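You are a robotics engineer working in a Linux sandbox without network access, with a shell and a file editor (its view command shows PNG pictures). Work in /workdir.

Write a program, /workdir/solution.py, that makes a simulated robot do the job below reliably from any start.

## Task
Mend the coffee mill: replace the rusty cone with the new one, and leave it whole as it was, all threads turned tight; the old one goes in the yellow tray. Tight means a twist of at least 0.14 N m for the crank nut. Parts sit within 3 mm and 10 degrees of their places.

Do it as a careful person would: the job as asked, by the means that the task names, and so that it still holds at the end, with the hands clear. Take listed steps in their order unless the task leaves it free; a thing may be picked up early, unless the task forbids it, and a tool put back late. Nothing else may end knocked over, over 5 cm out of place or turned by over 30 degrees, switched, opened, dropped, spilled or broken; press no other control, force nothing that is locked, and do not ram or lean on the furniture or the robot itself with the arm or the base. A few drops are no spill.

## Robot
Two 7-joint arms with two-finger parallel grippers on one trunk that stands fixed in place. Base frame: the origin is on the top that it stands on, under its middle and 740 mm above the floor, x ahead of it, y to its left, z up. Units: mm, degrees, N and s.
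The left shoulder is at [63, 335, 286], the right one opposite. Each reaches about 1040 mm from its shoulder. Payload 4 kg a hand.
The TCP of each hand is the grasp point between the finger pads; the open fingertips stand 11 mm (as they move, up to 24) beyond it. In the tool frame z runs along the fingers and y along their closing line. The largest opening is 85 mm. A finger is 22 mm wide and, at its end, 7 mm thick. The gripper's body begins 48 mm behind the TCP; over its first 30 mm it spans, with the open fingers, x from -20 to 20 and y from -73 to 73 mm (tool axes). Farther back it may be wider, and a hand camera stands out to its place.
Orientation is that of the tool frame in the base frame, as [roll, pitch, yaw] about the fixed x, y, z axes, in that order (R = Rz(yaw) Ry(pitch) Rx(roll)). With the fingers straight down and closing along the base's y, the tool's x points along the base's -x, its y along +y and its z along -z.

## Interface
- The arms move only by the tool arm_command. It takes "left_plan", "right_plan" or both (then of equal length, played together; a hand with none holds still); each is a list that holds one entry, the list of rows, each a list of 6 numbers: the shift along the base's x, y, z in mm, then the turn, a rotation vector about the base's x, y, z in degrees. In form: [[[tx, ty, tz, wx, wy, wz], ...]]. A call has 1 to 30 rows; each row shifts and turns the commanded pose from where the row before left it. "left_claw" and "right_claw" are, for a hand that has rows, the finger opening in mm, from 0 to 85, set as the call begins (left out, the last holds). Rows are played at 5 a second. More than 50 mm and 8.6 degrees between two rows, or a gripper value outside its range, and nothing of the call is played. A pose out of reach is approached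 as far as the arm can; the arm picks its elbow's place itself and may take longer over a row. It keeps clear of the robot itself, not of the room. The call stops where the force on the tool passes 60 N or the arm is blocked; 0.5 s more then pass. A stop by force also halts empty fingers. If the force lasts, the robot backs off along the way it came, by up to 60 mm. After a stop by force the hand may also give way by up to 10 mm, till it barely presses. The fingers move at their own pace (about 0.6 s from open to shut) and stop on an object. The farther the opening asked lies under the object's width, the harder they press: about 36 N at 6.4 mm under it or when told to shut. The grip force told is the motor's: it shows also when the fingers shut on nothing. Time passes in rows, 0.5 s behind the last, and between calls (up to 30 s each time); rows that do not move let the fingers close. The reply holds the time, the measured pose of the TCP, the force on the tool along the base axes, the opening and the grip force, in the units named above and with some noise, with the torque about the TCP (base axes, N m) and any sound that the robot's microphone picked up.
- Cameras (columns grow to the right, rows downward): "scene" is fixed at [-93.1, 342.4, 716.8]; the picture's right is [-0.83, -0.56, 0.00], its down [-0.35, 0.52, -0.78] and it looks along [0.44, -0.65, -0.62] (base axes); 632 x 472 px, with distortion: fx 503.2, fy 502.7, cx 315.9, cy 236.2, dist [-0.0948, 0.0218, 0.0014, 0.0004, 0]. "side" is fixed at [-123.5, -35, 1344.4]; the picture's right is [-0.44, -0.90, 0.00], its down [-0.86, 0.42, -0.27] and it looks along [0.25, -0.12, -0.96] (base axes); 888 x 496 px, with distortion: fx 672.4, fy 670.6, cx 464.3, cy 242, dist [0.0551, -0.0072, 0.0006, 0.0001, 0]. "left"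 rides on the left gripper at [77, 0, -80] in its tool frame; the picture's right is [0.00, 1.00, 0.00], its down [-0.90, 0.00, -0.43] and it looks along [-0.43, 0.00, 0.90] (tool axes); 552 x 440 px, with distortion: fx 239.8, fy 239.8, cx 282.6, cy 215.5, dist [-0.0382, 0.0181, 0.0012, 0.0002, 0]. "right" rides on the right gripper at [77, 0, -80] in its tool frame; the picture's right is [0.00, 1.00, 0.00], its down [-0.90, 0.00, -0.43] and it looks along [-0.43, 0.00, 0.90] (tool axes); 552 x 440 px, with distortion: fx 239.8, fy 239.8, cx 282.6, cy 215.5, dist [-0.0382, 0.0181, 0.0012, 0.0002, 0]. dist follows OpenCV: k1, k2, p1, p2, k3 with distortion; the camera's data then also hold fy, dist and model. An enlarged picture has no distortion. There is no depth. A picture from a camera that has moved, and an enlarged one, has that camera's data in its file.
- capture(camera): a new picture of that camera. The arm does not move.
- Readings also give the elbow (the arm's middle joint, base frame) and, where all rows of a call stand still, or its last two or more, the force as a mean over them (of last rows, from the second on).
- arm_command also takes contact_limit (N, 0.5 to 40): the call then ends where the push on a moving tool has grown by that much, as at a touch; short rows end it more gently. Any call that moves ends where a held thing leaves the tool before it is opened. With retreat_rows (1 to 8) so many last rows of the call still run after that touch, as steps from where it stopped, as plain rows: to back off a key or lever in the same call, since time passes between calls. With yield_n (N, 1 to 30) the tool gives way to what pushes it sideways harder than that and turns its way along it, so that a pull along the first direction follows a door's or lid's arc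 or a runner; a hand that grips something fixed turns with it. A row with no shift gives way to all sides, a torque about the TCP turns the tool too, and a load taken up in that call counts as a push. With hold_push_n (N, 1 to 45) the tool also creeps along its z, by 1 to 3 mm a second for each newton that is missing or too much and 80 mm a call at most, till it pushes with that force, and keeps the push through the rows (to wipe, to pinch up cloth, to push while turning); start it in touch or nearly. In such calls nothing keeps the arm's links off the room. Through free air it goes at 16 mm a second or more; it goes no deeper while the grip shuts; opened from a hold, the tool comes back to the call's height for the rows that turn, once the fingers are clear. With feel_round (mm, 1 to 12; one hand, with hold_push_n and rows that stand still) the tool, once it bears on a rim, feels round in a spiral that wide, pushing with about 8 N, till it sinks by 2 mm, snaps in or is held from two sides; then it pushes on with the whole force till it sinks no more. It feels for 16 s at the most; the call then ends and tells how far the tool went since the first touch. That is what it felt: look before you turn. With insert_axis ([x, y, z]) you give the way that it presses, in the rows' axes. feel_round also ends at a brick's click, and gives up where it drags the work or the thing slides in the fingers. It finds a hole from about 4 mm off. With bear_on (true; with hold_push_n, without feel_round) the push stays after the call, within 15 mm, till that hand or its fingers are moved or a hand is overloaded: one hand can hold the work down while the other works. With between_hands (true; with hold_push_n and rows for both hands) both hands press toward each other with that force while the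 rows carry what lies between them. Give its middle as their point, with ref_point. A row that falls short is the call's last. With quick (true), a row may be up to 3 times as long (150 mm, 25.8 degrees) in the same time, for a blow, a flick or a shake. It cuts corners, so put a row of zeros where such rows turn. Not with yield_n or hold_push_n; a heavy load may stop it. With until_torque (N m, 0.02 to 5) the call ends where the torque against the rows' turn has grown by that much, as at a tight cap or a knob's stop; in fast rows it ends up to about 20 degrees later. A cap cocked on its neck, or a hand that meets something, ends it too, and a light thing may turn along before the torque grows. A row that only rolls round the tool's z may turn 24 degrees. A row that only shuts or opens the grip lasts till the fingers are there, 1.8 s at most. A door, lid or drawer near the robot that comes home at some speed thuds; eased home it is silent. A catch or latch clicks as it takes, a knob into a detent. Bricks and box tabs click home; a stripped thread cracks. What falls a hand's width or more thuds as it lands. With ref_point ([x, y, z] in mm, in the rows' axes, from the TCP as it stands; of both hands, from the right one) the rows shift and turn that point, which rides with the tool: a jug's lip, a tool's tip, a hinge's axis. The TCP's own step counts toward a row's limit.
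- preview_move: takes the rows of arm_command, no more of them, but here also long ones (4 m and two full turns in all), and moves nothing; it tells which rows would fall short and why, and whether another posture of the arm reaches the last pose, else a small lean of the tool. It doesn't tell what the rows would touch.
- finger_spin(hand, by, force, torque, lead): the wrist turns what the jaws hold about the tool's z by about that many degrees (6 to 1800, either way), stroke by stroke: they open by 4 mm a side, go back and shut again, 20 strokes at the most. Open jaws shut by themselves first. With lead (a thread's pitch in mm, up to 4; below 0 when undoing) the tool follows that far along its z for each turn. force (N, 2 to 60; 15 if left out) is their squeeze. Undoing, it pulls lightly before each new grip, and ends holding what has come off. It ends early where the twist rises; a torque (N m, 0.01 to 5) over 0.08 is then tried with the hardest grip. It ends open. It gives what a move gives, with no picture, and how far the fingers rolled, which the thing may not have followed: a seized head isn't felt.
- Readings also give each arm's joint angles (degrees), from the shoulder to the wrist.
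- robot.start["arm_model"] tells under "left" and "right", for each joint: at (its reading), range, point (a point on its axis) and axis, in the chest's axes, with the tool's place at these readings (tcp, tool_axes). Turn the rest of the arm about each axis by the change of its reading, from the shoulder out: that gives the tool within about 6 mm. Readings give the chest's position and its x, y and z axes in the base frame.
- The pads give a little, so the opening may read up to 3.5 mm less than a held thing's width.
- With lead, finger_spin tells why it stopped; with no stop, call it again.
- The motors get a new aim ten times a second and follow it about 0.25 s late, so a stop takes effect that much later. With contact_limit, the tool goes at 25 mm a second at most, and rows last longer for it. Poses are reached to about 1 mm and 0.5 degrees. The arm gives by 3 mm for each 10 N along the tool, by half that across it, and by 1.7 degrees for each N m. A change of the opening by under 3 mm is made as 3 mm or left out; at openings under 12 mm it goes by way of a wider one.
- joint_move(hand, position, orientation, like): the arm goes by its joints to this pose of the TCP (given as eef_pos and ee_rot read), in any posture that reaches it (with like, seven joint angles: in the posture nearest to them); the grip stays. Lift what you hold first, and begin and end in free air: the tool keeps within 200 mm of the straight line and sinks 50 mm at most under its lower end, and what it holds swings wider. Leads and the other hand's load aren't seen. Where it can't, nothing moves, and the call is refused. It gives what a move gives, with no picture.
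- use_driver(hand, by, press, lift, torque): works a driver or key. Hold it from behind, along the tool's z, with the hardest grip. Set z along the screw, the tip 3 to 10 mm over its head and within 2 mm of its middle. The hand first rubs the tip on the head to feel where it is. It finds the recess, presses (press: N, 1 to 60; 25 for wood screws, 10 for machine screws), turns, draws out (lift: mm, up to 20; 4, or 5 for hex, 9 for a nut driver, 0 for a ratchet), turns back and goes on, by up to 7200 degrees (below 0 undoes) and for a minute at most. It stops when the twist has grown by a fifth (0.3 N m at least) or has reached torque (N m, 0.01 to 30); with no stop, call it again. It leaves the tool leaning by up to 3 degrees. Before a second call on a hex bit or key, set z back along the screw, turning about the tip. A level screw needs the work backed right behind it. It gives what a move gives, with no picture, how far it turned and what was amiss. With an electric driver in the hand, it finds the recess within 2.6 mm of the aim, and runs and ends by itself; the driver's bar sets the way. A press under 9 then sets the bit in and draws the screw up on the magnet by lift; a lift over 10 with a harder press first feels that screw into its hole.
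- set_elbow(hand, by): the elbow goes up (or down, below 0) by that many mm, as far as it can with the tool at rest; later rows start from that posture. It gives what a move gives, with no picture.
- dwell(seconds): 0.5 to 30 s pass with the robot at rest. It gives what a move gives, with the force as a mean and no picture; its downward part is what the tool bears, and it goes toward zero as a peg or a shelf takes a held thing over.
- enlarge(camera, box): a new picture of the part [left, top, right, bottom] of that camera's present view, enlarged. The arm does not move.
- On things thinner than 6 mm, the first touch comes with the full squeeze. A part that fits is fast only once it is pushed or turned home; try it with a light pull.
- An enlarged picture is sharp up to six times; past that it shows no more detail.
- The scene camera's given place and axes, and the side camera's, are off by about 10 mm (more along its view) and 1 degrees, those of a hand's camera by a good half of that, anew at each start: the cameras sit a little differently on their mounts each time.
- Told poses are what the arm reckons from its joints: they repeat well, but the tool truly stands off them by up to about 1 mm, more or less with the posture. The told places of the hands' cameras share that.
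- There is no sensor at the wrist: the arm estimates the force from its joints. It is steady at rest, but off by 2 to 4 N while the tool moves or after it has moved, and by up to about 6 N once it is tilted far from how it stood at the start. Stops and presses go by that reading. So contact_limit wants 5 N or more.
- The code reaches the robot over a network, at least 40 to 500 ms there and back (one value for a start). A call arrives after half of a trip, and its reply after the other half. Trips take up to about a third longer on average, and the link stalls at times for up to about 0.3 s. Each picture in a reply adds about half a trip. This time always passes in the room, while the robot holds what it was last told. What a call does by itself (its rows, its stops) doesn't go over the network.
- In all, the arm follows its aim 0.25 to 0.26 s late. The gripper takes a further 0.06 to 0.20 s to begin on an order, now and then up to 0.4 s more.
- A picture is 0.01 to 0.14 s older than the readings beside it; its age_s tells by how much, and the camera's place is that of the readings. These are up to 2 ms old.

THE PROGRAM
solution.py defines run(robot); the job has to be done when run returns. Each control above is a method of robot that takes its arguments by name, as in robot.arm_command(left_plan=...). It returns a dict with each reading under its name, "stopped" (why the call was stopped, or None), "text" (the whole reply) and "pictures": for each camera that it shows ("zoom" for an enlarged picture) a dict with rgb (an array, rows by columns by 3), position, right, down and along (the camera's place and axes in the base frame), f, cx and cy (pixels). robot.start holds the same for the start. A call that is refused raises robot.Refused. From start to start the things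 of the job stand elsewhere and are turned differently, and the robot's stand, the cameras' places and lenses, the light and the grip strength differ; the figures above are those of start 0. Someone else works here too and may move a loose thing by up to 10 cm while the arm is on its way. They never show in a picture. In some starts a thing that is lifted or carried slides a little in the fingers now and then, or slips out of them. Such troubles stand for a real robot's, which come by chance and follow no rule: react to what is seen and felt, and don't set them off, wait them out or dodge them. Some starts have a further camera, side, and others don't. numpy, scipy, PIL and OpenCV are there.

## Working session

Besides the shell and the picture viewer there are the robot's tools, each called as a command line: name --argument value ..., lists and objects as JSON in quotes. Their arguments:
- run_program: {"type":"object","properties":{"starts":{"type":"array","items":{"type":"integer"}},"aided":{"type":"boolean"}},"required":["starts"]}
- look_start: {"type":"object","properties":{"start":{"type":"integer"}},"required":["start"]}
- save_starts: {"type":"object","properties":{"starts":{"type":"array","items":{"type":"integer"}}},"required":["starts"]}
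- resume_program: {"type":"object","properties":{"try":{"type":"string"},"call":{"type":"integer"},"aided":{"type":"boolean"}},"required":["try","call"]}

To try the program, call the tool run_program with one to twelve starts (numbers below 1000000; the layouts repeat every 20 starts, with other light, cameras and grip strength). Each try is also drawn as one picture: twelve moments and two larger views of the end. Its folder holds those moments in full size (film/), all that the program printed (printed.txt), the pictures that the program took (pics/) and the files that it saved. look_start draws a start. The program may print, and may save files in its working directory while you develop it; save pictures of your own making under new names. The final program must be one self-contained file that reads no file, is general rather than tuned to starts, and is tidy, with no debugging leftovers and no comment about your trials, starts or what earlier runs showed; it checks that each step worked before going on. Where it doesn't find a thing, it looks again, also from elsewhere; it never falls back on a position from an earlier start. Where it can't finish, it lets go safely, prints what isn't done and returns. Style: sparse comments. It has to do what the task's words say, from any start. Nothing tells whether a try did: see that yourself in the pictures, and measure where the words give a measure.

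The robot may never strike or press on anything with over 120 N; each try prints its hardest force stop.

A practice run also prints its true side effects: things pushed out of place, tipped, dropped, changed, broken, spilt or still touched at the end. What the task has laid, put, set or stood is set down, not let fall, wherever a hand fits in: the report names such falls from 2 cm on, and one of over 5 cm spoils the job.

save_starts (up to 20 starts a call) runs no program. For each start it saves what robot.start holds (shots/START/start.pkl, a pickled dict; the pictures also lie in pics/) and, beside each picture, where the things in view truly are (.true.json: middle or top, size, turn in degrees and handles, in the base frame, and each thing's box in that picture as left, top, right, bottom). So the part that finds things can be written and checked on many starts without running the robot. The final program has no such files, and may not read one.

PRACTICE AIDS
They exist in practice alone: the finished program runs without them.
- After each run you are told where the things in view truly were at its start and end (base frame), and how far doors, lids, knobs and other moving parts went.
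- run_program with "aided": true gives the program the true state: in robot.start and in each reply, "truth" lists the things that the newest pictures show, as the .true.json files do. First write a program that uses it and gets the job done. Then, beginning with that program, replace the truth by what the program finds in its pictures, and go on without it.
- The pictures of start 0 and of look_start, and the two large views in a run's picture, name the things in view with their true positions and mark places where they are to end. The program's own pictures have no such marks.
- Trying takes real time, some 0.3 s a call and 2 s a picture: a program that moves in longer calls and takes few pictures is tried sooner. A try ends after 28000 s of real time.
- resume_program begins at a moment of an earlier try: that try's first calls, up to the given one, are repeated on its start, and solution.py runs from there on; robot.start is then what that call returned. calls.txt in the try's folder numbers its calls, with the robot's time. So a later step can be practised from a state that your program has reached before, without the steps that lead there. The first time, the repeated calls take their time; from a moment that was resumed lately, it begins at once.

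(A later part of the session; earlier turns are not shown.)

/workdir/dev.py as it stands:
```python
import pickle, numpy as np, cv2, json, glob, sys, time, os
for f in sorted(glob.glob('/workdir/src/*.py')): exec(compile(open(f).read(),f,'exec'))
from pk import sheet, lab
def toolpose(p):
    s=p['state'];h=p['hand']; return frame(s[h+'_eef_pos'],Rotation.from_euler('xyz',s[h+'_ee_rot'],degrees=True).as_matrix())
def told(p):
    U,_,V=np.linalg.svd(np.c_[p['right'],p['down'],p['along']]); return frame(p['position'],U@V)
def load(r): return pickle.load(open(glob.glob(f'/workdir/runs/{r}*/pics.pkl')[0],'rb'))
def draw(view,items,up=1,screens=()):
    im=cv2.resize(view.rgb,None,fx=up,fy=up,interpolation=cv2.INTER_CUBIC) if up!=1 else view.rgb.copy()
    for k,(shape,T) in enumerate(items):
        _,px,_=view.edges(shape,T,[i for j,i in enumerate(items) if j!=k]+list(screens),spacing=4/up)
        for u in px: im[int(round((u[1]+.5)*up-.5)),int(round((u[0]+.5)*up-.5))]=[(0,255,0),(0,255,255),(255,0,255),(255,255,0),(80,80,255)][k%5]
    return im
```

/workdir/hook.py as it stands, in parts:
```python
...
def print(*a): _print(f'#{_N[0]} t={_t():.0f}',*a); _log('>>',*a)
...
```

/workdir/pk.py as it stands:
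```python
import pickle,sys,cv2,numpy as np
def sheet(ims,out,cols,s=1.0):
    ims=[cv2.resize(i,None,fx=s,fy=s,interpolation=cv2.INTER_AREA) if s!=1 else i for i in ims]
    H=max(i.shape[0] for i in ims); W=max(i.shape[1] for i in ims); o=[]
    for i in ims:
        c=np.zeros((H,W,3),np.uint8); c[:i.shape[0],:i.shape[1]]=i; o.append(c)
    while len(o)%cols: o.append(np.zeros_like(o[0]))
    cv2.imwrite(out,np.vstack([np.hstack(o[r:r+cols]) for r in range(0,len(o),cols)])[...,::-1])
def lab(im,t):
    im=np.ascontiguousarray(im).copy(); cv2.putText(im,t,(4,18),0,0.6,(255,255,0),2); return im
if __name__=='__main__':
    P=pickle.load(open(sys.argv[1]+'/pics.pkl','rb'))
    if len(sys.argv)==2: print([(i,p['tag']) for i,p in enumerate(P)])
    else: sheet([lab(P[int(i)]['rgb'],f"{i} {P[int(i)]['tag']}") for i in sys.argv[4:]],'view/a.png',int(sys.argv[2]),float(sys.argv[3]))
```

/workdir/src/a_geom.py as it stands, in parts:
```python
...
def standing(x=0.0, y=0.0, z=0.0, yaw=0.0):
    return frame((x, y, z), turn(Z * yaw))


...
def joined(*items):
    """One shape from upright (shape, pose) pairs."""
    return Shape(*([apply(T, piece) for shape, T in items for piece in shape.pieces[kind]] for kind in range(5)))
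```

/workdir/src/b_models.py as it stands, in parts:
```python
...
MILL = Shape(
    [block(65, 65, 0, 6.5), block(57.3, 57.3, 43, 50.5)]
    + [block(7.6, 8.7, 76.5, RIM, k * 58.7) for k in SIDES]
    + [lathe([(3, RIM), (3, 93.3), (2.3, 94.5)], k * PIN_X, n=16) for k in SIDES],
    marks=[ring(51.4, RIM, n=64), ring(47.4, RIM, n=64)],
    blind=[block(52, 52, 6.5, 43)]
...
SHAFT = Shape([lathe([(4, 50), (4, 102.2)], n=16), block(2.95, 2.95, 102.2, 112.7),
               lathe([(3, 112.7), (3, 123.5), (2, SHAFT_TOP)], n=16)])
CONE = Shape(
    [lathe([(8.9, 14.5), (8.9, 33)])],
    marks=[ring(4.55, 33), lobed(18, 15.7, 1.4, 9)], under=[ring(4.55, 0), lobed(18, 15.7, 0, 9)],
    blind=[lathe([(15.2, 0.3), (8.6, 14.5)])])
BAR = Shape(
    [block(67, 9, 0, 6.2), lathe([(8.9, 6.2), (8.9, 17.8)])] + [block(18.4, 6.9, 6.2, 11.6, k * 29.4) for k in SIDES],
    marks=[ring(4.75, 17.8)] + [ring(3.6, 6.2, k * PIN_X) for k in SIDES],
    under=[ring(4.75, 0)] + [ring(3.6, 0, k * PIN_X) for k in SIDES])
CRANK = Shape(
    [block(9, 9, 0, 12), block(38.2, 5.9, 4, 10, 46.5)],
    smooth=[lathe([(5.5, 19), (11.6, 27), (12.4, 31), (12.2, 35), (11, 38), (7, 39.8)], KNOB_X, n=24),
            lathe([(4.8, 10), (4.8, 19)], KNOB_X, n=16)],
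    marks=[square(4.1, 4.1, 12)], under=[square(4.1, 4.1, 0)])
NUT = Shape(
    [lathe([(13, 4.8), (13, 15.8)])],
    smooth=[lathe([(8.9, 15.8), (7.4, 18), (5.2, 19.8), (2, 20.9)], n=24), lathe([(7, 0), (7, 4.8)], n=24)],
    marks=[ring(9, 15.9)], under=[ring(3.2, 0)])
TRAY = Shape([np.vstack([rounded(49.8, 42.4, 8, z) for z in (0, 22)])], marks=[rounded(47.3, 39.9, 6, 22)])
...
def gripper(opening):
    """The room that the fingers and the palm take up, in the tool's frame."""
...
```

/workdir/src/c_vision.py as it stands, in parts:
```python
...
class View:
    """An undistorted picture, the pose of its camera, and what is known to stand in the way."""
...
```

```bash
cd /workdir; python -c "import mujoco" 2>&1 | tail -1; cat > rv.py <<'EOF'
"""rv.py RUN [cols scale idx...]: list or draw the recorded views"""
import sys
from dev import *
SH={'mill':joined((MILL,standing()),(SHAFT,standing())),'tray':TRAY,'rusty cone':CONE,'new cone':CONE,'bridge bar':BAR,'crank':CRANK,'crank nut':NUT}
def recs(r): return pickle.load(open(glob.glob(f'/workdir/runs/{r}*/rec.pkl')[0],'rb'))['rec']
def mkview(e):
    return View(dict(rgb=cv2.imdecode(e['jpg'],1),f=e['f'],cx=e['cx'],cy=e['cy']),e['pose'],[(gripper(round(e['w'])),e['tool'])] if e['tool'] is not None else [],e['white'])
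if __name__=='__main__':
    R=recs(sys.argv[1])
    if len(sys.argv)==2: print(' | '.join(f"{i}:{e['tag']}" for i,e in enumerate(R)))
    else:
        ims=[]
        for i in sys.argv[4:]:
            e=R[int(i.rstrip('p'))]; v=mkview(e)
            im=v.rgb if i.endswith('p') else draw(v,[(SH[n],T) for n,T in e['items']])
            ims.append(lab(cv2.resize(im,(552,440),interpolation=cv2.INTER_AREA),f"{i} {e['tag']}"))
        sheet(ims,'view/a.png',int(sys.argv[2]),float(sys.argv[3]))
EOF
python rv.py 015_start1/; python rv.py 015_start9/ | cut -c1-900
```

```text
Traceback (most recent call last):
  File "/workdir/rv.py", line 9, in <module>
    R=recs(sys.argv[1])
  File "/workdir/rv.py", line 5, in recs
    def recs(r): return pickle.load(open(glob.glob(f'/workdir/runs/{r}*/rec.pkl')[0],'rb'))['rec']
                                         ~~~~~~~~~~~~~~~~~~~~~~~~~~~~~~~~~~~~~~~~^^^
IndexError: list index out of range
Traceback (most recent call last):
  File "/workdir/rv.py", line 9, in <module>
    R=recs(sys.argv[1])
  File "/workdir/rv.py", line 5, in recs
    def recs(r): return pickle.load(open(glob.glob(f'/workdir/runs/{r}*/rec.pkl')[0],'rb'))['rec']
                                         ~~~~~~~~~~~~~~~~~~~~~~~~~~~~~~~~~~~~~~~~^^^
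IndexError: list index out of range
```

```bash
cd /workdir; ls; wc -l src/*.py hook.py; cat mk.sh
```

```text
dev.py
e1.py
e10.py
e2.py
e3.py
e4.py
e5.py
e6.py
e7.py
e8.py
e9.py
g1.py
g2.py
g3.py
g4.py
g5.py
geo.py
hook.py
lib0.py
mk.sh
pics
pk.py
runs
rv.py
shots
showlog.py
solution.py
src
start0
t1.py
t2.py
t3.py
t4.py
t5.py
tools.py
view
  188 src/a_geom.py
  116 src/b_models.py
  249 src/c_vision.py
   72 src/d_room.py
  223 src/e_arm.py
  633 src/f_job.py
   60 hook.py
 1541 total
#!/bin/bash
cd /workdir; cat src/*.py > solution.py; [ "$1" = final ] || cat hook.py >> solution.py; python -c "import ast;ast.parse(open('solution.py').read())" && wc -l solution.py
```

```bash
cd /workdir; cat src/a_geom.py src/b_models.py
```

```text
"""Mend the coffee mill: take it apart, swap the cone, and build it up again.

Things are found by fitting edge models of them to the hand cameras' pictures.
A pose is a 4 x 4 matrix. The tool's yaw is the way that its camera side points.
"""
from functools import lru_cache

import cv2
import numpy as np
from scipy import ndimage
from scipy.spatial import ConvexHull
from scipy.spatial.transform import Rotation

X, Y, Z = np.eye(3)


# ---------------------------------------------------------------- geometry

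def wrap(angle, period=360.0):
    return (angle + period / 2) % period - period / 2


def unit(v):
    return v / np.maximum(np.linalg.norm(v, axis=-1, keepdims=True), 1e-9)


def turn(vector):
    return Rotation.from_rotvec(vector, degrees=True).as_matrix()


def rotvec(R):
    return Rotation.from_matrix(R[:3, :3]).as_rotvec(degrees=True)


def frame(position=(0, 0, 0), R=np.eye(3)):
    T = np.eye(4)
    T[:3, :3], T[:3, 3] = R, position
    return T


def inverse(T):
    return frame(-T[:3, :3].T @ T[:3, 3], T[:3, :3].T)


def apply(T, points):
    return np.asarray(points, float) @ T[:3, :3].T + T[:3, 3]


def shifted(T, by):
    return frame(T[:3, 3] + by, T[:3, :3])


def standing(x=0.0, y=0.0, z=0.0, yaw=0.0):
    return frame((x, y, z), turn(Z * yaw))


def grid(*axes):
    return np.stack(np.meshgrid(*axes, indexing="ij"), -1).reshape(-1, len(axes)).astype(float)


def span(reach, step):
    return np.arange(-np.ceil(reach / step), np.ceil(reach / step) + 0.5) * step


def bearing(v):
    return float(np.degrees(np.arctan2(v[1], v[0])))


def heading(angle):
    return turn(Z * angle)[:, 0]


def between(a, b):
    """The least turn from direction a to direction b, as a rotation vector."""
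    axis = np.cross(a, b)
    return unit(axis) * np.degrees(np.arctan2(np.linalg.norm(axis), np.dot(a, b)))


def lean(T):
    return float(np.degrees(np.arccos(np.clip(T[2, 2], -1, 1))))


def apart(A, B):
    return float(np.linalg.norm(A[:3, 3] - B[:3, 3]))


def ring(radius, z, x=0.0, y=0.0, n=32):
    a = np.arange(n) * 2 * np.pi / n
    return np.c_[x + radius * np.cos(a), y + radius * np.sin(a), np.full(n, float(z))]


def square(half_x, half_y, z, x=0.0, y=0.0):
    return np.array([[x + i * half_x, y + j * half_y, z] for i, j in ((1, 1), (-1, 1), (-1, -1), (1, -1))], float)


def block(half_x, half_y, z0, z1, x=0.0, y=0.0):
    return np.vstack([square(half_x, half_y, z0, x, y), square(half_x, half_y, z1, x, y)])


def lathe(profile, x=0.0, y=0.0, n=32):
    return np.vstack([ring(r, z, x, y, n) for r, z in profile])


class Shape:
    """Convex solids (smooth ones show only their outline) and closed marks on upper or lower faces."""

    def __init__(self, solids=(), smooth=(), marks=(), under=(), blind=()):
        self.pieces = solids, smooth, marks, under, blind
        corners, edges, self.planes, self.boxes = [], [], [], []
        count = 0
        for points, kind in [(p, 2) for p in solids] + [(p, 1) for p in smooth] + [(p, 0) for p in blind]:
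            hull = ConvexHull(points)
            self.planes.append(np.unique(hull.equations.round(4), axis=0))
            self.boxes.append((hull.min_bound, hull.max_bound))
            for i, (simplex, others) in enumerate(zip(hull.simplices, hull.neighbors)):
                for k, j in enumerate(others):
                    m, n = hull.equations[i, :3], hull.equations[j, :3]
                    if kind and j > i and m @ n < 0.99999:
                        edges.append([*(np.delete(simplex, k) + count), *m, *n, kind == 2 and m @ n < 0.8])
            corners.append(points)
            count += len(points)
        self.bulk = np.vstack(corners) if corners else np.zeros((0, 3))
        for points, normal in [(p, Z) for p in marks] + [(p, -Z) for p in under]:
            n = len(points)
            edges += [[count + i, count + (i + 1) % n, *normal, *normal, True] for i in range(n)]
            corners.append(points)
            count += n
        edges = np.array(edges, float).reshape(-1, 9)
        self.corners = np.vstack(corners)
        self.ends = edges[:, :2].astype(int)
        self.normals = edges[:, 2:5], edges[:, 5:8]
        self.sharp = edges[:, 8] > 0
        low, high = self.corners.min(0), self.corners.max(0)
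        self.middle, self.radius = (low + high) / 2, np.linalg.norm(high - low) / 2

    def outline(self, eye, step):
        """Points, about `step` mm apart, of the edges that face the eye, with the edges' directions."""
        a, b = self.corners[self.ends[:, 0]], self.corners[self.ends[:, 1]]
        one, two = (((eye - a) * n).sum(1) > 0 for n in self.normals)
        shown = np.flatnonzero((one != two) | (self.sharp & one & two))
        length = np.linalg.norm(b[shown] - a[shown], axis=1)
        end = np.cumsum(length)
        at = np.arange(step / 2, end[-1] if len(end) else 0, step)
        i = np.searchsorted(end, at)
        edge, part = shown[i], 1 - (end[i] - at) / length[i]
        along = b[edge] - a[edge]
        return a[edge] + part[:, None] * along, unit(along), edge, part

    def hides(self, points, eye, margin=-0.2):
        hidden = np.zeros(len(points), bool)
        for planes in self.planes:
            depth = points @ planes[:, :3].T + planes[:, 3] - margin
            slope = (eye - points) @ planes[:, :3].T
            t = -depth / np.where(np.abs(slope) < 1e-9, 1e-9, slope)
            enter = np.where(slope < 0, t, 0).max(1, initial=0)
            leave = np.where(slope >= 0, t, 1).min(1, initial=1)
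            hidden |= enter < leave
        return hidden

    def holds(self, points, margin=0.0):
        inside = np.zeros(len(points), bool)
        for planes, (low, high) in zip(self.planes, self.boxes):
            near = np.flatnonzero(((points > low - margin) & (points < high + margin)).all(1))
            inside[near] |= (points[near] @ planes[:, :3].T + planes[:, 3] < margin).all(1)
        return inside


def pieces(shape, T=np.eye(4)):
    solids, smooth, _, _, blind = shape.pieces
    return [apply(T, points) for points in [*solids, *smooth, *blind]]


def speckle(solids, step):
    """Points about `step` mm apart that stand for these convex solids."""
    points = []
    for corners in solids:
        for a, b, c in corners[ConvexHull(corners).simplices]:
            n = int(max(np.linalg.norm(b - a), np.linalg.norm(c - a), np.linalg.norm(c - b)) / step) + 1
            parts = grid(np.arange(n + 1), np.arange(n + 1)) / n
            points.append(a + parts[parts.sum(1) < 1.001] @ [b - a, c - a])
    points = np.vstack(points)
    points = points[np.argsort(-np.linalg.norm(points - points.mean(0), axis=1))]
    return points[np.unique((points / step).round(), axis=0, return_index=True)[1]]


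def joined(*items):
    """One shape from upright (shape, pose) pairs."""
    return Shape(*([apply(T, piece) for shape, T in items for piece in shape.pieces[kind]] for kind in range(5)))


# ---------------------------------------------------------------- the things, in mm

def lobed(outer, inner, z, lobes):
    points = ring(1, z, n=8 * lobes)
    points[:, :2] *= (inner + (outer - inner) * np.cos(np.arange(8 * lobes) * np.pi / 8) ** 2)[:, None]
    return points


def rounded(half_x, half_y, radius, z):
    return np.vstack([ring(radius, z, x, y, 16)[np.arange(4 * k, 4 * k + 5) % 16]
                      for k, (x, y, _) in enumerate(square(half_x - radius, half_y - radius, 0))])


SIDES = (1, -1)
RIM, SHAFT_TOP, PIN_X, KNOB_X, TRAY_FLOOR = 84.0, 125.0, 58.4, 76.3, 4.0
NUT_TIGHT, NUT_LOOSE, PITCH = 114.3, 121.0, 1.0

MILL = Shape(
    [block(65, 65, 0, 6.5), block(57.3, 57.3, 43, 50.5)]
    + [block(7.6, 8.7, 76.5, RIM, k * 58.7) for k in SIDES]
    + [lathe([(3, RIM), (3, 93.3), (2.3, 94.5)], k * PIN_X, n=16) for k in SIDES],
    marks=[ring(51.4, RIM, n=64), ring(47.4, RIM, n=64)],
    blind=[block(52, 52, 6.5, 43)]
    + [np.array([heading(a + b) * r + Z * z for b in (0, 22.5) for r, z in ((19.2, 50), (22, 50), (48.4, 83.5), (51, 83.5))])
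       for a in np.arange(16) * 22.5])
SHAFT = Shape([lathe([(4, 50), (4, 102.2)], n=16), block(2.95, 2.95, 102.2, 112.7),
               lathe([(3, 112.7), (3, 123.5), (2, SHAFT_TOP)], n=16)])
CONE = Shape(
    [lathe([(8.9, 14.5), (8.9, 33)])],
    marks=[ring(4.55, 33), lobed(18, 15.7, 1.4, 9)], under=[ring(4.55, 0), lobed(18, 15.7, 0, 9)],
    blind=[lathe([(15.2, 0.3), (8.6, 14.5)])])
BAR = Shape(
    [block(67, 9, 0, 6.2), lathe([(8.9, 6.2), (8.9, 17.8)])] + [block(18.4, 6.9, 6.2, 11.6, k * 29.4) for k in SIDES],
    marks=[ring(4.75, 17.8)] + [ring(3.6, 6.2, k * PIN_X) for k in SIDES],
    under=[ring(4.75, 0)] + [ring(3.6, 0, k * PIN_X) for k in SIDES])
CRANK = Shape(
    [block(9, 9, 0, 12), block(38.2, 5.9, 4, 10, 46.5)],
    smooth=[lathe([(5.5, 19), (11.6, 27), (12.4, 31), (12.2, 35), (11, 38), (7, 39.8)], KNOB_X, n=24),
            lathe([(4.8, 10), (4.8, 19)], KNOB_X, n=16)],
    marks=[square(4.1, 4.1, 12)], under=[square(4.1, 4.1, 0)])
NUT = Shape(
    [lathe([(13, 4.8), (13, 15.8)])],
    smooth=[lathe([(8.9, 15.8), (7.4, 18), (5.2, 19.8), (2, 20.9)], n=24), lathe([(7, 0), (7, 4.8)], n=24)],
    marks=[ring(9, 15.9)], under=[ring(3.2, 0)])
TRAY = Shape([np.vstack([rounded(49.8, 42.4, 8, z) for z in (0, 22)])], marks=[rounded(47.3, 39.9, 6, 22)])
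TRAY_WALLS = Shape(blind=[block(48, 41, 0, 2)] + [block(1.3, 42, 0, 22, k * 48.5) for k in SIDES]
                   + [block(49, 1.3, 0, 22, 0, k * 41.1) for k in SIDES])


class Thing:
    """A loose thing. `colour` bounds the layers of a View at the points `tinted`, against the table's."""

    def __init__(self, name, shape, period, tinted, colour, body=None):
        self.name, self.shape, self.body, self.period = name, shape, body or shape, period
        self.round = period < 180
        self.tinted, self.colour = tinted, np.array(colour, float).T
        self.pose = None

    def alike(self, A, B, shift=10, angle=25):
        """Whether two poses are nearly the same, for all that the thing's shape can tell."""
        spin = 0 if self.round else wrap(bearing((inverse(A) @ B)[:, 0]), self.period)
        return (np.linalg.norm(apply(A, self.shape.middle) - apply(B, self.shape.middle)) < shift
                and lean(inverse(A) @ B) < angle and abs(spin) < angle)


class Part(Thing):
    """A part of the mill. The pads take it, `width` apart, at the height `grip` on its axis."""

    def __init__(self, name, shape, period, tinted, colour, seat, grip, width):
        super().__init__(name, shape, period, tinted, colour)
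        self.seat, self.grip, self.width = seat, grip, width
        self.opening = round(width + 15)
        self.points = speckle(pieces(shape), 7)


def yaws(thing, step):
    return np.linspace(0, thing.period, int(np.ceil(thing.period / step)), endpoint=False) if thing.period else [0.0]


CAMERA = frame((77, 0, -80), turn(-Y * 25.5) @ turn(Z * 90))


def fingertip(opening):
    """How far the fingers reach beyond the TCP."""
    return np.sqrt(57.15 ** 2 - (opening / 2 - 7) ** 2) - 34


def pads(opening):
    tip, face = fingertip(opening), 0.5085 * opening
    rubber = [(11.1, tip - 36.3)] + [(6.9 + 4.2 * np.cos(a), tip - 4.2 + 4.2 * np.sin(a)) for a in np.arange(4) * np.pi / 6]
    return Shape([block(11.1, 2.6, tip - 37, tip - 2.6, 0, k * (face + 4.1)) for k in SIDES],
                 smooth=[np.array([(j * x, k * (face + y), z) for x, z in rubber for j in SIDES for y in (0, 1.5)])
                         for k in SIDES],
                 blind=[block(13, 8, tip - 67, tip - 37.5, 0, k * (face + 12)) for k in SIDES])


@lru_cache(maxsize=None)
def gripper(opening):
    """The room that the fingers and the palm take up, in the tool's frame."""
    tip, face = fingertip(opening), opening / 2
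    links = [(11.3, [(face, tip), (face + 7.3, tip), (face + 13.5, tip - 9), (face + 15, tip - 37), (face, tip - 37)]),
             (14, [(face + 2, tip - 38), (face + 14, tip - 33), (face + 32, tip - 52), (face + 24, tip - 64)]),
             (20, [(face + 1, tip - 40), (face + 13, tip - 38), (face + 15, tip - 48), (21, -90), (6, -84)]),
             (15, [(face + 18, tip - 52), (face + 32, tip - 46), (63 + 0.15 * opening, -72), (45, -92)])]
    return Shape(blind=[np.array([(j * x, k * y, z) for y, z in side for j in SIDES]) for x, side in links for k in SIDES]
                 + [block(24, 20, -79, -48), lathe([(34, -56), (39, -79)], n=12)])


@lru_cache(maxsize=None)
def hand_points(opening):
    """Points of the whole hand, with its camera, for keeping it clear of things."""
    fingers = pieces(gripper(opening))
    rest = [lathe([(45, -80), (45, -230)], n=10), block(26, 46, -112, -68, 70)]
    return np.vstack([speckle([fingers[0], fingers[1]], 6), speckle(fingers[2:] + rest, 20)])
```

```bash
cd /workdir; cat src/c_vision.py src/d_room.py
```

```text
# ---------------------------------------------------------------- fitting shapes to pictures

class View:
    """An undistorted picture, the pose of its camera, and what is known to stand in the way."""

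    def __init__(self, picture, pose, screens=(), white=0.0):
        self.rgb = np.ascontiguousarray(picture["rgb"])
        self.pose, self.screens, self.white = pose, list(screens), white
        self.f, self.centre = picture["f"], np.array([picture["cx"], picture["cy"]])
        self.size = np.array(self.rgb.shape[1::-1])
        r, g, b = np.moveaxis(np.log(cv2.GaussianBlur(self.rgb.astype(np.float32), (0, 0), 0.8) + 12), 2, 0)
        self.layers = np.dstack([(r + g + b) / 3, 0.8 * (r - g), 0.6 * (g - b)])
        steps = np.linalg.norm(self.layers[:, 2:] - self.layers[:, :-2], axis=2) / 2
        self.faint = 0.008 + 3 * float(np.median(steps))
        self.fields = {}

    @property
    def eye(self):
        return self.pose[:3, 3]

    def project(self, points):
        local = (points - self.eye) @ self.pose[:3, :3]
        return local[..., :2] / np.maximum(local[..., 2:], 1.0) * self.f + self.centre

    def covers(self, pixels, border=2):
        return ((pixels >= border) & (pixels <= self.size - 1 - border)).all(-1)

    def ray(self, pixels):
        flat = (np.asarray(pixels, float) - self.centre) / self.f
        return np.concatenate([flat, np.ones_like(flat[..., :1])], -1) @ self.pose[:3, :3].T

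    def on_level(self, pixels, z):
        ray = self.ray(pixels)
        return self.eye + ray * ((z - self.eye[2]) / np.minimum(ray[..., 2:], -1e-3))

    def scale(self, point):
        """Pixels for each mm at that point."""
        return self.f / max((point - self.eye) @ self.pose[:3, 2], 20.0)

    def pick(self, image, points):
        """The image's values at these points, and zero outside it."""
        pixels = self.project(points).round().astype(int)
        inside = pixels.clip(0, self.size - 1)
        return image[inside[..., 1], inside[..., 0]] * self.covers(pixels, 0)

    def coloured(self, thing):
        return cv2.inRange(self.layers, *(thing.colour + self.white)) > 0

    def stencil(self, pieces, grow=0):
        """The pixels that these convex sets of points cover."""
        image = np.zeros(self.rgb.shape[:2], np.uint8)
        for points in pieces:
            cv2.fillConvexPoly(image, cv2.convexHull(self.project(points).clip(-2e4, 2e4).round().astype(np.int32)), 1)
        return cv2.dilate(image, np.ones((2 * grow + 1,) * 2, np.uint8)) > 0

    def screened(self, points, screens=(), margin=0.6):
        hidden = np.zeros(len(points), bool)
        for shape, T in [*self.screens, *screens]:
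            back = inverse(T)
            hidden |= shape.hides(apply(back, points), apply(back, self.eye), margin)
        return hidden

    def edges(self, shape, T, screens=(), spacing=5.0, border=3):
        """Edge points of the shape that this view should show: place, direction, pixel, normal."""
        eye, middle = apply(inverse(T), self.eye), apply(T, shape.middle)
        if not self.covers(self.project(middle), border - 1.5 * shape.radius * self.scale(middle)):
            return np.zeros((0, 3)), np.zeros((0, 2)), np.zeros((0, 2))
        step = max(spacing / self.scale(middle), 0.3)
        local, along, edge, part = shape.outline(eye, step)
        points = apply(T, local)
        pixels = self.project(points)
        keep = np.flatnonzero(self.covers(pixels, border))
        keep = keep[~shape.hides(local[keep], eye)]
        keep = keep[~self.screened(points[keep], screens)]
        run = self.project(apply(T, local[keep] + 0.1 * along[keep])) - pixels[keep]
        return local[keep], pixels[keep], unit(run)[:, ::-1] * [1, -1]

    def field(self, blur):
        """The picture's edges as vectors at twice their angle, spread over `blur` pixels."""
        if 0 not in self.fields:
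            gx, gy = (cv2.Sobel(self.layers, cv2.CV_32F, i, 1 - i) / 8 for i in (1, 0))
            doubled = np.dstack([(gx * gx - gy * gy).sum(2), 2 * (gx * gy).sum(2)])
            power = np.linalg.norm(doubled, axis=2)
            angle = np.arctan2(doubled[..., 1], doubled[..., 0]) / 2
            v, u = np.indices(power.shape, dtype=np.float32)
            ahead, behind = (cv2.remap(power, u + k * np.cos(angle), v + k * np.sin(angle), cv2.INTER_LINEAR)
                             for k in SIDES)
            self.fields[0] = doubled * (((power >= ahead) & (power >= behind)) / (power + self.faint ** 2))[..., None]
        blur = 1.4 ** round(np.log(max(blur, 1.0)) / np.log(1.4))
        if blur not in self.fields:
            soft = cv2.GaussianBlur(self.fields[0], (0, 0), blur) * 2.5 * blur
            soft[[0, -1]], soft[:, [0, -1]] = 0, 0
            self.fields[blur] = soft / np.maximum(np.linalg.norm(soft, axis=2, keepdims=True), 1)
        return self.fields[blur]

    def profiles(self, pixels, normals, offsets):
        """Contrast across each edge point, at evenly spaced offsets along its normal."""
        gap = offsets[1] - offsets[0]
        reach = np.r_[offsets[0] - gap, offsets, offsets[-1] + gap]
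        total = 0
        for side in (-1.5, 0, 1.5):
            start = pixels + side * normals[:, ::-1] * [1, -1]
            at = (start[:, None] + reach[:, None] * normals[:, None]).astype(np.float32)
            total = total + cv2.remap(self.layers, at, None, cv2.INTER_LINEAR, borderMode=cv2.BORDER_REPLICATE)
        return np.linalg.norm(total[:, 2:] - total[:, :-2], axis=2) / (6 * gap)

    def peaks(self, pixels, normals, reach):
        """Where edges cross each normal, and how clear (0 to 1) each is."""
        offsets = np.arange(-np.ceil(reach) - 1, np.ceil(reach) + 1.5)
        contrast = self.profiles(pixels, normals, offsets)
        before, here, after = contrast[:, :-2], contrast[:, 1:-1], contrast[:, 2:]
        fine = 0.5 * (before - after) / np.minimum(before - 2 * here + after, -1e-9)
        clear = here ** 2 / (here ** 2 + self.faint ** 2) * (0.6 + 0.4 * here / (here + 0.1))
        return offsets[1:-1] + fine.clip(-0.5, 0.5), clear * ((here >= before) & (here > after))


def nudge(T, step, pivot):
    """T after a shift and a turn about the pivot, both in the axes of the frame `pivot`."""
    return pivot @ frame(step[:3], turn(step[3:])) @ inverse(pivot) @ T


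def slopes(view, points, normals, pivot):
    """How far each edge point moves along its normal for each of nudge's six numbers."""
    R = view.pose[:3, :3]
    local = (points - view.eye) @ R
    depth = local[:, 2:]
    push = np.c_[normals, -(normals * local[:, :2]).sum(1, keepdims=True) / depth] * view.f / depth
    push = push @ R.T @ pivot[:3, :3]
    return np.c_[push, np.cross(apply(inverse(pivot), points), push) * np.pi / 180]


def attraction(at, clear, offset, width):
    """The mean place of the edges near each offset, and how much to trust it."""
    pull = clear * np.exp(-0.5 * ((at - offset[:, None]) / width) ** 2)
    total = pull.sum(1)
    return (pull * at).sum(1) / (total + 1e-9), total / (total + 0.25)


def agreement(views, shape, T, screens=(), slack=0.35):
    """The share of the shape's edges that the pictures bear out, and their length in mm."""
    hits, length = [np.zeros(0)], 0.0
    for view in views:
        local, pixels, normals = view.edges(shape, T, screens)
        if len(local):
            scale = view.scale(apply(T, shape.middle))
            width = max(0.9, slack * scale)
            at, clear = view.peaks(pixels, normals, 2 * width)
            hits.append((clear * np.exp(-0.5 * (at / width) ** 2)).max(1))
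            length = max(length, len(local) * max(5.0 / scale, 0.3))
    hits = np.concatenate(hits)
    return (float(hits.sum() / (len(hits) + 3)), length)


def scan(view, shape, T, shifts, blur, screens=()):
    """How well the shape's edges meet the picture's when T is moved by each shift; `blur` is in mm."""
    scale = view.scale(apply(T, shape.middle))
    local, _, normals = view.edges(shape, T, screens, spacing=max(2.0, blur * scale), border=-60)
    doubled = np.c_[normals[:, 0] ** 2 - normals[:, 1] ** 2, 2 * normals[:, 0] * normals[:, 1]]
    pixels = view.project(apply(T, local) + shifts[:, None]).round().clip(0, view.size - 1).astype(int)
    whole = len(shape.outline(apply(inverse(T), view.eye), max(2.0 / scale, blur))[0])
    found = view.field(blur * scale)[pixels[..., 1], pixels[..., 0]]
    return np.einsum("nmk,mk->n", found, doubled) / max(len(local), 0.4 * whole)


def adjust(sights, T, spread, reach, axes=np.eye(3), pivot=(0, 0, 0), mount_spread=(0,) * 6):
    """Refine T, and the camera's place on its mount, from (view, shape, screens, fixed pose or None) sights."""
    spread = np.maximum(np.r_[spread, mount_spread].astype(float), 1e-4)
    moved, mount = np.zeros(12), np.eye(4)
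    for stage_reach in (reach, min(reach / 2.5, 1.5), 0.5):
        found = []
        for view, shape, screens, fixed in sights:
            pose = T if fixed is None else fixed
            local, pixels, normals = view.edges(shape, pose, screens)
            if len(local):
                wide = np.clip(stage_reach * view.scale(apply(pose, shape.middle)), 2.0, 45.0)
                found.append((view, fixed, local, pixels, normals, wide, *view.peaks(pixels, normals, 1.6 * wide)))
        for narrow in (0.7, 0.7, 0.55, 0.45, 0.35, 0.3, 0.25, 0.25):
            about = frame(apply(T, pivot), axes[:3, :3])
            stiffness, force = np.diag(spread ** -2), -moved * spread ** -2
            for view, fixed, local, pixels, normals, wide, at, clear in found:
                points = apply(T if fixed is None else fixed, local)
                offset = ((view.project(points) - pixels) * normals).sum(1)
                width = max(wide * narrow, 0.8)
                goal, trust = attraction(at, clear, offset, width)
                J = np.c_[slopes(view, points, normals, about) * (fixed is None),
                          -slopes(view, points, normals, view.pose)]
                weight = 0.15 * trust / width ** 2
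                stiffness += (J.T * weight) @ J
                force += J.T @ (weight * (goal - offset))
            step = np.linalg.solve(stiffness, force)
            T, moved = nudge(T, step[:6], about), moved + step
            if any(mount_spread):
                change = frame(step[6:9], turn(step[9:]))
                mount = mount @ change
                for view in {sight[0] for sight in sights}:
                    view.pose = view.pose @ change
    return T, mount


def fit(views, shape, T, spread, reach=3.0, screens=(), axes=np.eye(3), pivot=(0, 0, 0)):
    """Refine T. `spread` is how far each of its six numbers is expected to be off, in `axes`."""
    return adjust([(view, shape, screens, None) for view in views], T, spread, reach, axes, pivot)[0]


def stitch(tiles, whole, zoom=2):
    """One sharp picture from enlarged parts of a view, each brought to the exposure of the whole."""
    size = tuple(zoom * np.array(whole["rgb"].shape[1::-1]))
    f, cx, cy = zoom * whole["f"], zoom * whole["cx"], zoom * whole["cy"]
    rgb = None
    for tile in [whole, *tiles]:
        k = f / tile["f"]
        warp = np.array([[k, 0, cx - k * tile["cx"]], [0, k, cy - k * tile["cy"]]])
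        laid = cv2.warpAffine(np.dstack([tile["rgb"], np.ones_like(tile["rgb"][..., 0])]).astype(np.float32), warp, size)
        if rgb is None:
            rgb = laid[..., :3]
        inside = laid[..., 3] > 0.99
        rgb[inside] = laid[inside, :3] * np.median((rgb[inside] + 1) / (laid[inside, :3] + 1))
    return {"rgb": rgb.clip(0, 255).astype(np.uint8), "f": f, "cx": cx, "cy": cy}


def colour_share(view, thing, T, screens=()):
    points = apply(T, thing.tinted)
    shown = view.covers(view.project(points)) & ~view.screened(points, screens)
    return (view.pick(view.coloured(thing), points[shown]).sum() + 0.5) / (shown.sum() + 1)


def spot(view, thing, cells, rests, blur, bare, screens=(), count=4):
    """The likeliest poses of a thing that rests, in one of the given ways, on one of the cells amid bare table."""
    mask = view.coloured(thing)
    middles = cells + Z * thing.shape.middle[2]
    away = view.pick(cv2.distanceTransform(np.uint8(~mask), cv2.DIST_L2, 3) + 1e-3, middles)
    cells, found = cells[(away > 0) & (away < 1.5 * thing.shape.radius * view.scale(middles.mean(0)))], []
    for rest in rests:
        kept = cells[view.pick(mask, apply(rest, thing.tinted) + cells[:, None]).mean(1) > 0.45]
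        patches = np.floor(kept[:, :2] / 70) @ [1000, 1]
        for patch in np.unique(patches):
            places = kept[patches == patch]
            middle = places.mean(0)
            score = scan(view, thing.shape, shifted(rest, middle), places - middle, blur, screens)
            T = shifted(rest, places[score.argmax()])
            around = ring(1.3 * thing.shape.radius + 8, 0, *apply(T, thing.shape.middle)[:2])
            found.append((score.max() * (0.5 + min(view.pick(bare, around).mean(), 0.5)), T))
    best = []
    for _, T in sorted(found, key=lambda item: -item[0]):
        if len(best) < count and not any(thing.alike(T, other) for other in best):
            best.append(T)
    return best


# ---------------------------------------------------------------- free space

def table_colour(view):
    plain = cv2.blur(np.linalg.norm(view.layers - cv2.blur(view.layers, (7, 7)), axis=2), (7, 7)) < view.faint / 2
    points = grid(np.arange(120, 420, 5), np.arange(-250, 250, 5), [0])
    u, v = view.project(points[view.pick(plain, points)]).round().astype(int).T
    return np.median(view.layers[v, u], 0)


def bare_table(view, hidden):
    """The pixels that show nothing but the table top."""
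    zoom = max(view.f / 240, 1.0)
    soft = cv2.GaussianBlur(view.layers, (0, 0), 0.8 * zoom) - view.white
    gx, gy = (cv2.Sobel(soft, cv2.CV_32F, i, 1 - i) * zoom / 8 for i in (1, 0))
    plain = (np.sqrt((gx * gx + gy * gy).sum(2)) < 0.03) & (np.hypot(soft[..., 1], soft[..., 2]) < 0.045)
    plain &= (np.abs(soft[..., 0]) < 0.9) & ~hidden
    labels, _ = ndimage.label(ndimage.binary_opening(plain, iterations=round(2 * zoom)))
    areas = np.bincount(labels.ravel())
    areas[0] = 0
    return (areas > 0.25 * areas.max())[labels]


class Room:
    """For each cell of the table, a height above which the pictures have shown it to be free."""
    STEP, LEVELS, UNSEEN = 6.0, (0, 15, 30, 50, 75, 100, 140, 200), 290.0
    CORNER, CELLS = np.array([-240.0, -780.0]), (190, 260)

    def __init__(self):
        self.cells = grid(*(c + self.STEP * np.arange(n) for c, n in zip(self.CORNER, self.CELLS)), [0])
        self.height = np.full(self.CELLS, self.UNSEEN)
        self.update()

    def update(self):
        self.tall, self.wide = (ndimage.grey_dilation(self.height, size=size) for size in (2, 7))

    def carve(self, view, free):
        for z in self.LEVELS:
            seen = view.pick(free, self.cells + Z * z).reshape(self.CELLS)
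            self.height[seen] = np.minimum(self.height[seen], z)
        self.update()

    def block(self, centre, radius, height):
        inside = np.linalg.norm(self.cells[:, :2] - centre[:2], axis=1).reshape(self.CELLS) < radius
        self.height[inside] = np.maximum(self.height[inside], height)
        self.update()

    def index(self, points):
        cell = ((points[..., :2] - self.CORNER) / self.STEP).round().astype(int).clip(0, np.subtract(self.CELLS, 1))
        return cell[..., 0], cell[..., 1]

    def gaps(self, known):
        """How far each cell lies from anything but bare table."""
        taken = np.uint8(self.height > 0)
        for points in known:
            cv2.fillConvexPoly(taken, cv2.convexHull(np.int32(np.c_[self.index(points)[::-1]])), 1)
        return ndimage.distance_transform_edt(taken == 0) * self.STEP

    def crowding(self, poses, points, known):
        """For each pose, how many of the points would touch something, and how many would come near."""
        world = (points @ poses[:, :3, :3].transpose(0, 2, 1) + poses[:, None, :3, 3]).reshape(-1, 3)
        cell = self.index(world)
        touch = world[:, 2] < self.tall[cell] - 0.5
        near = (world[:, 2] < self.wide[cell] + 10) & (self.wide[cell] > 0)
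        for shape, T in known:
            close = np.flatnonzero(np.linalg.norm(world - apply(T, shape.middle), axis=1) < shape.radius + 12)
            local = apply(inverse(T), world[close])
            around = shape.holds(local, 10)
            near[close[around]] = True
            touch[close[around]] |= shape.holds(local[around], 1.5)
        return touch.reshape(len(poses), -1).sum(1), near.reshape(len(poses), -1).sum(1)
```

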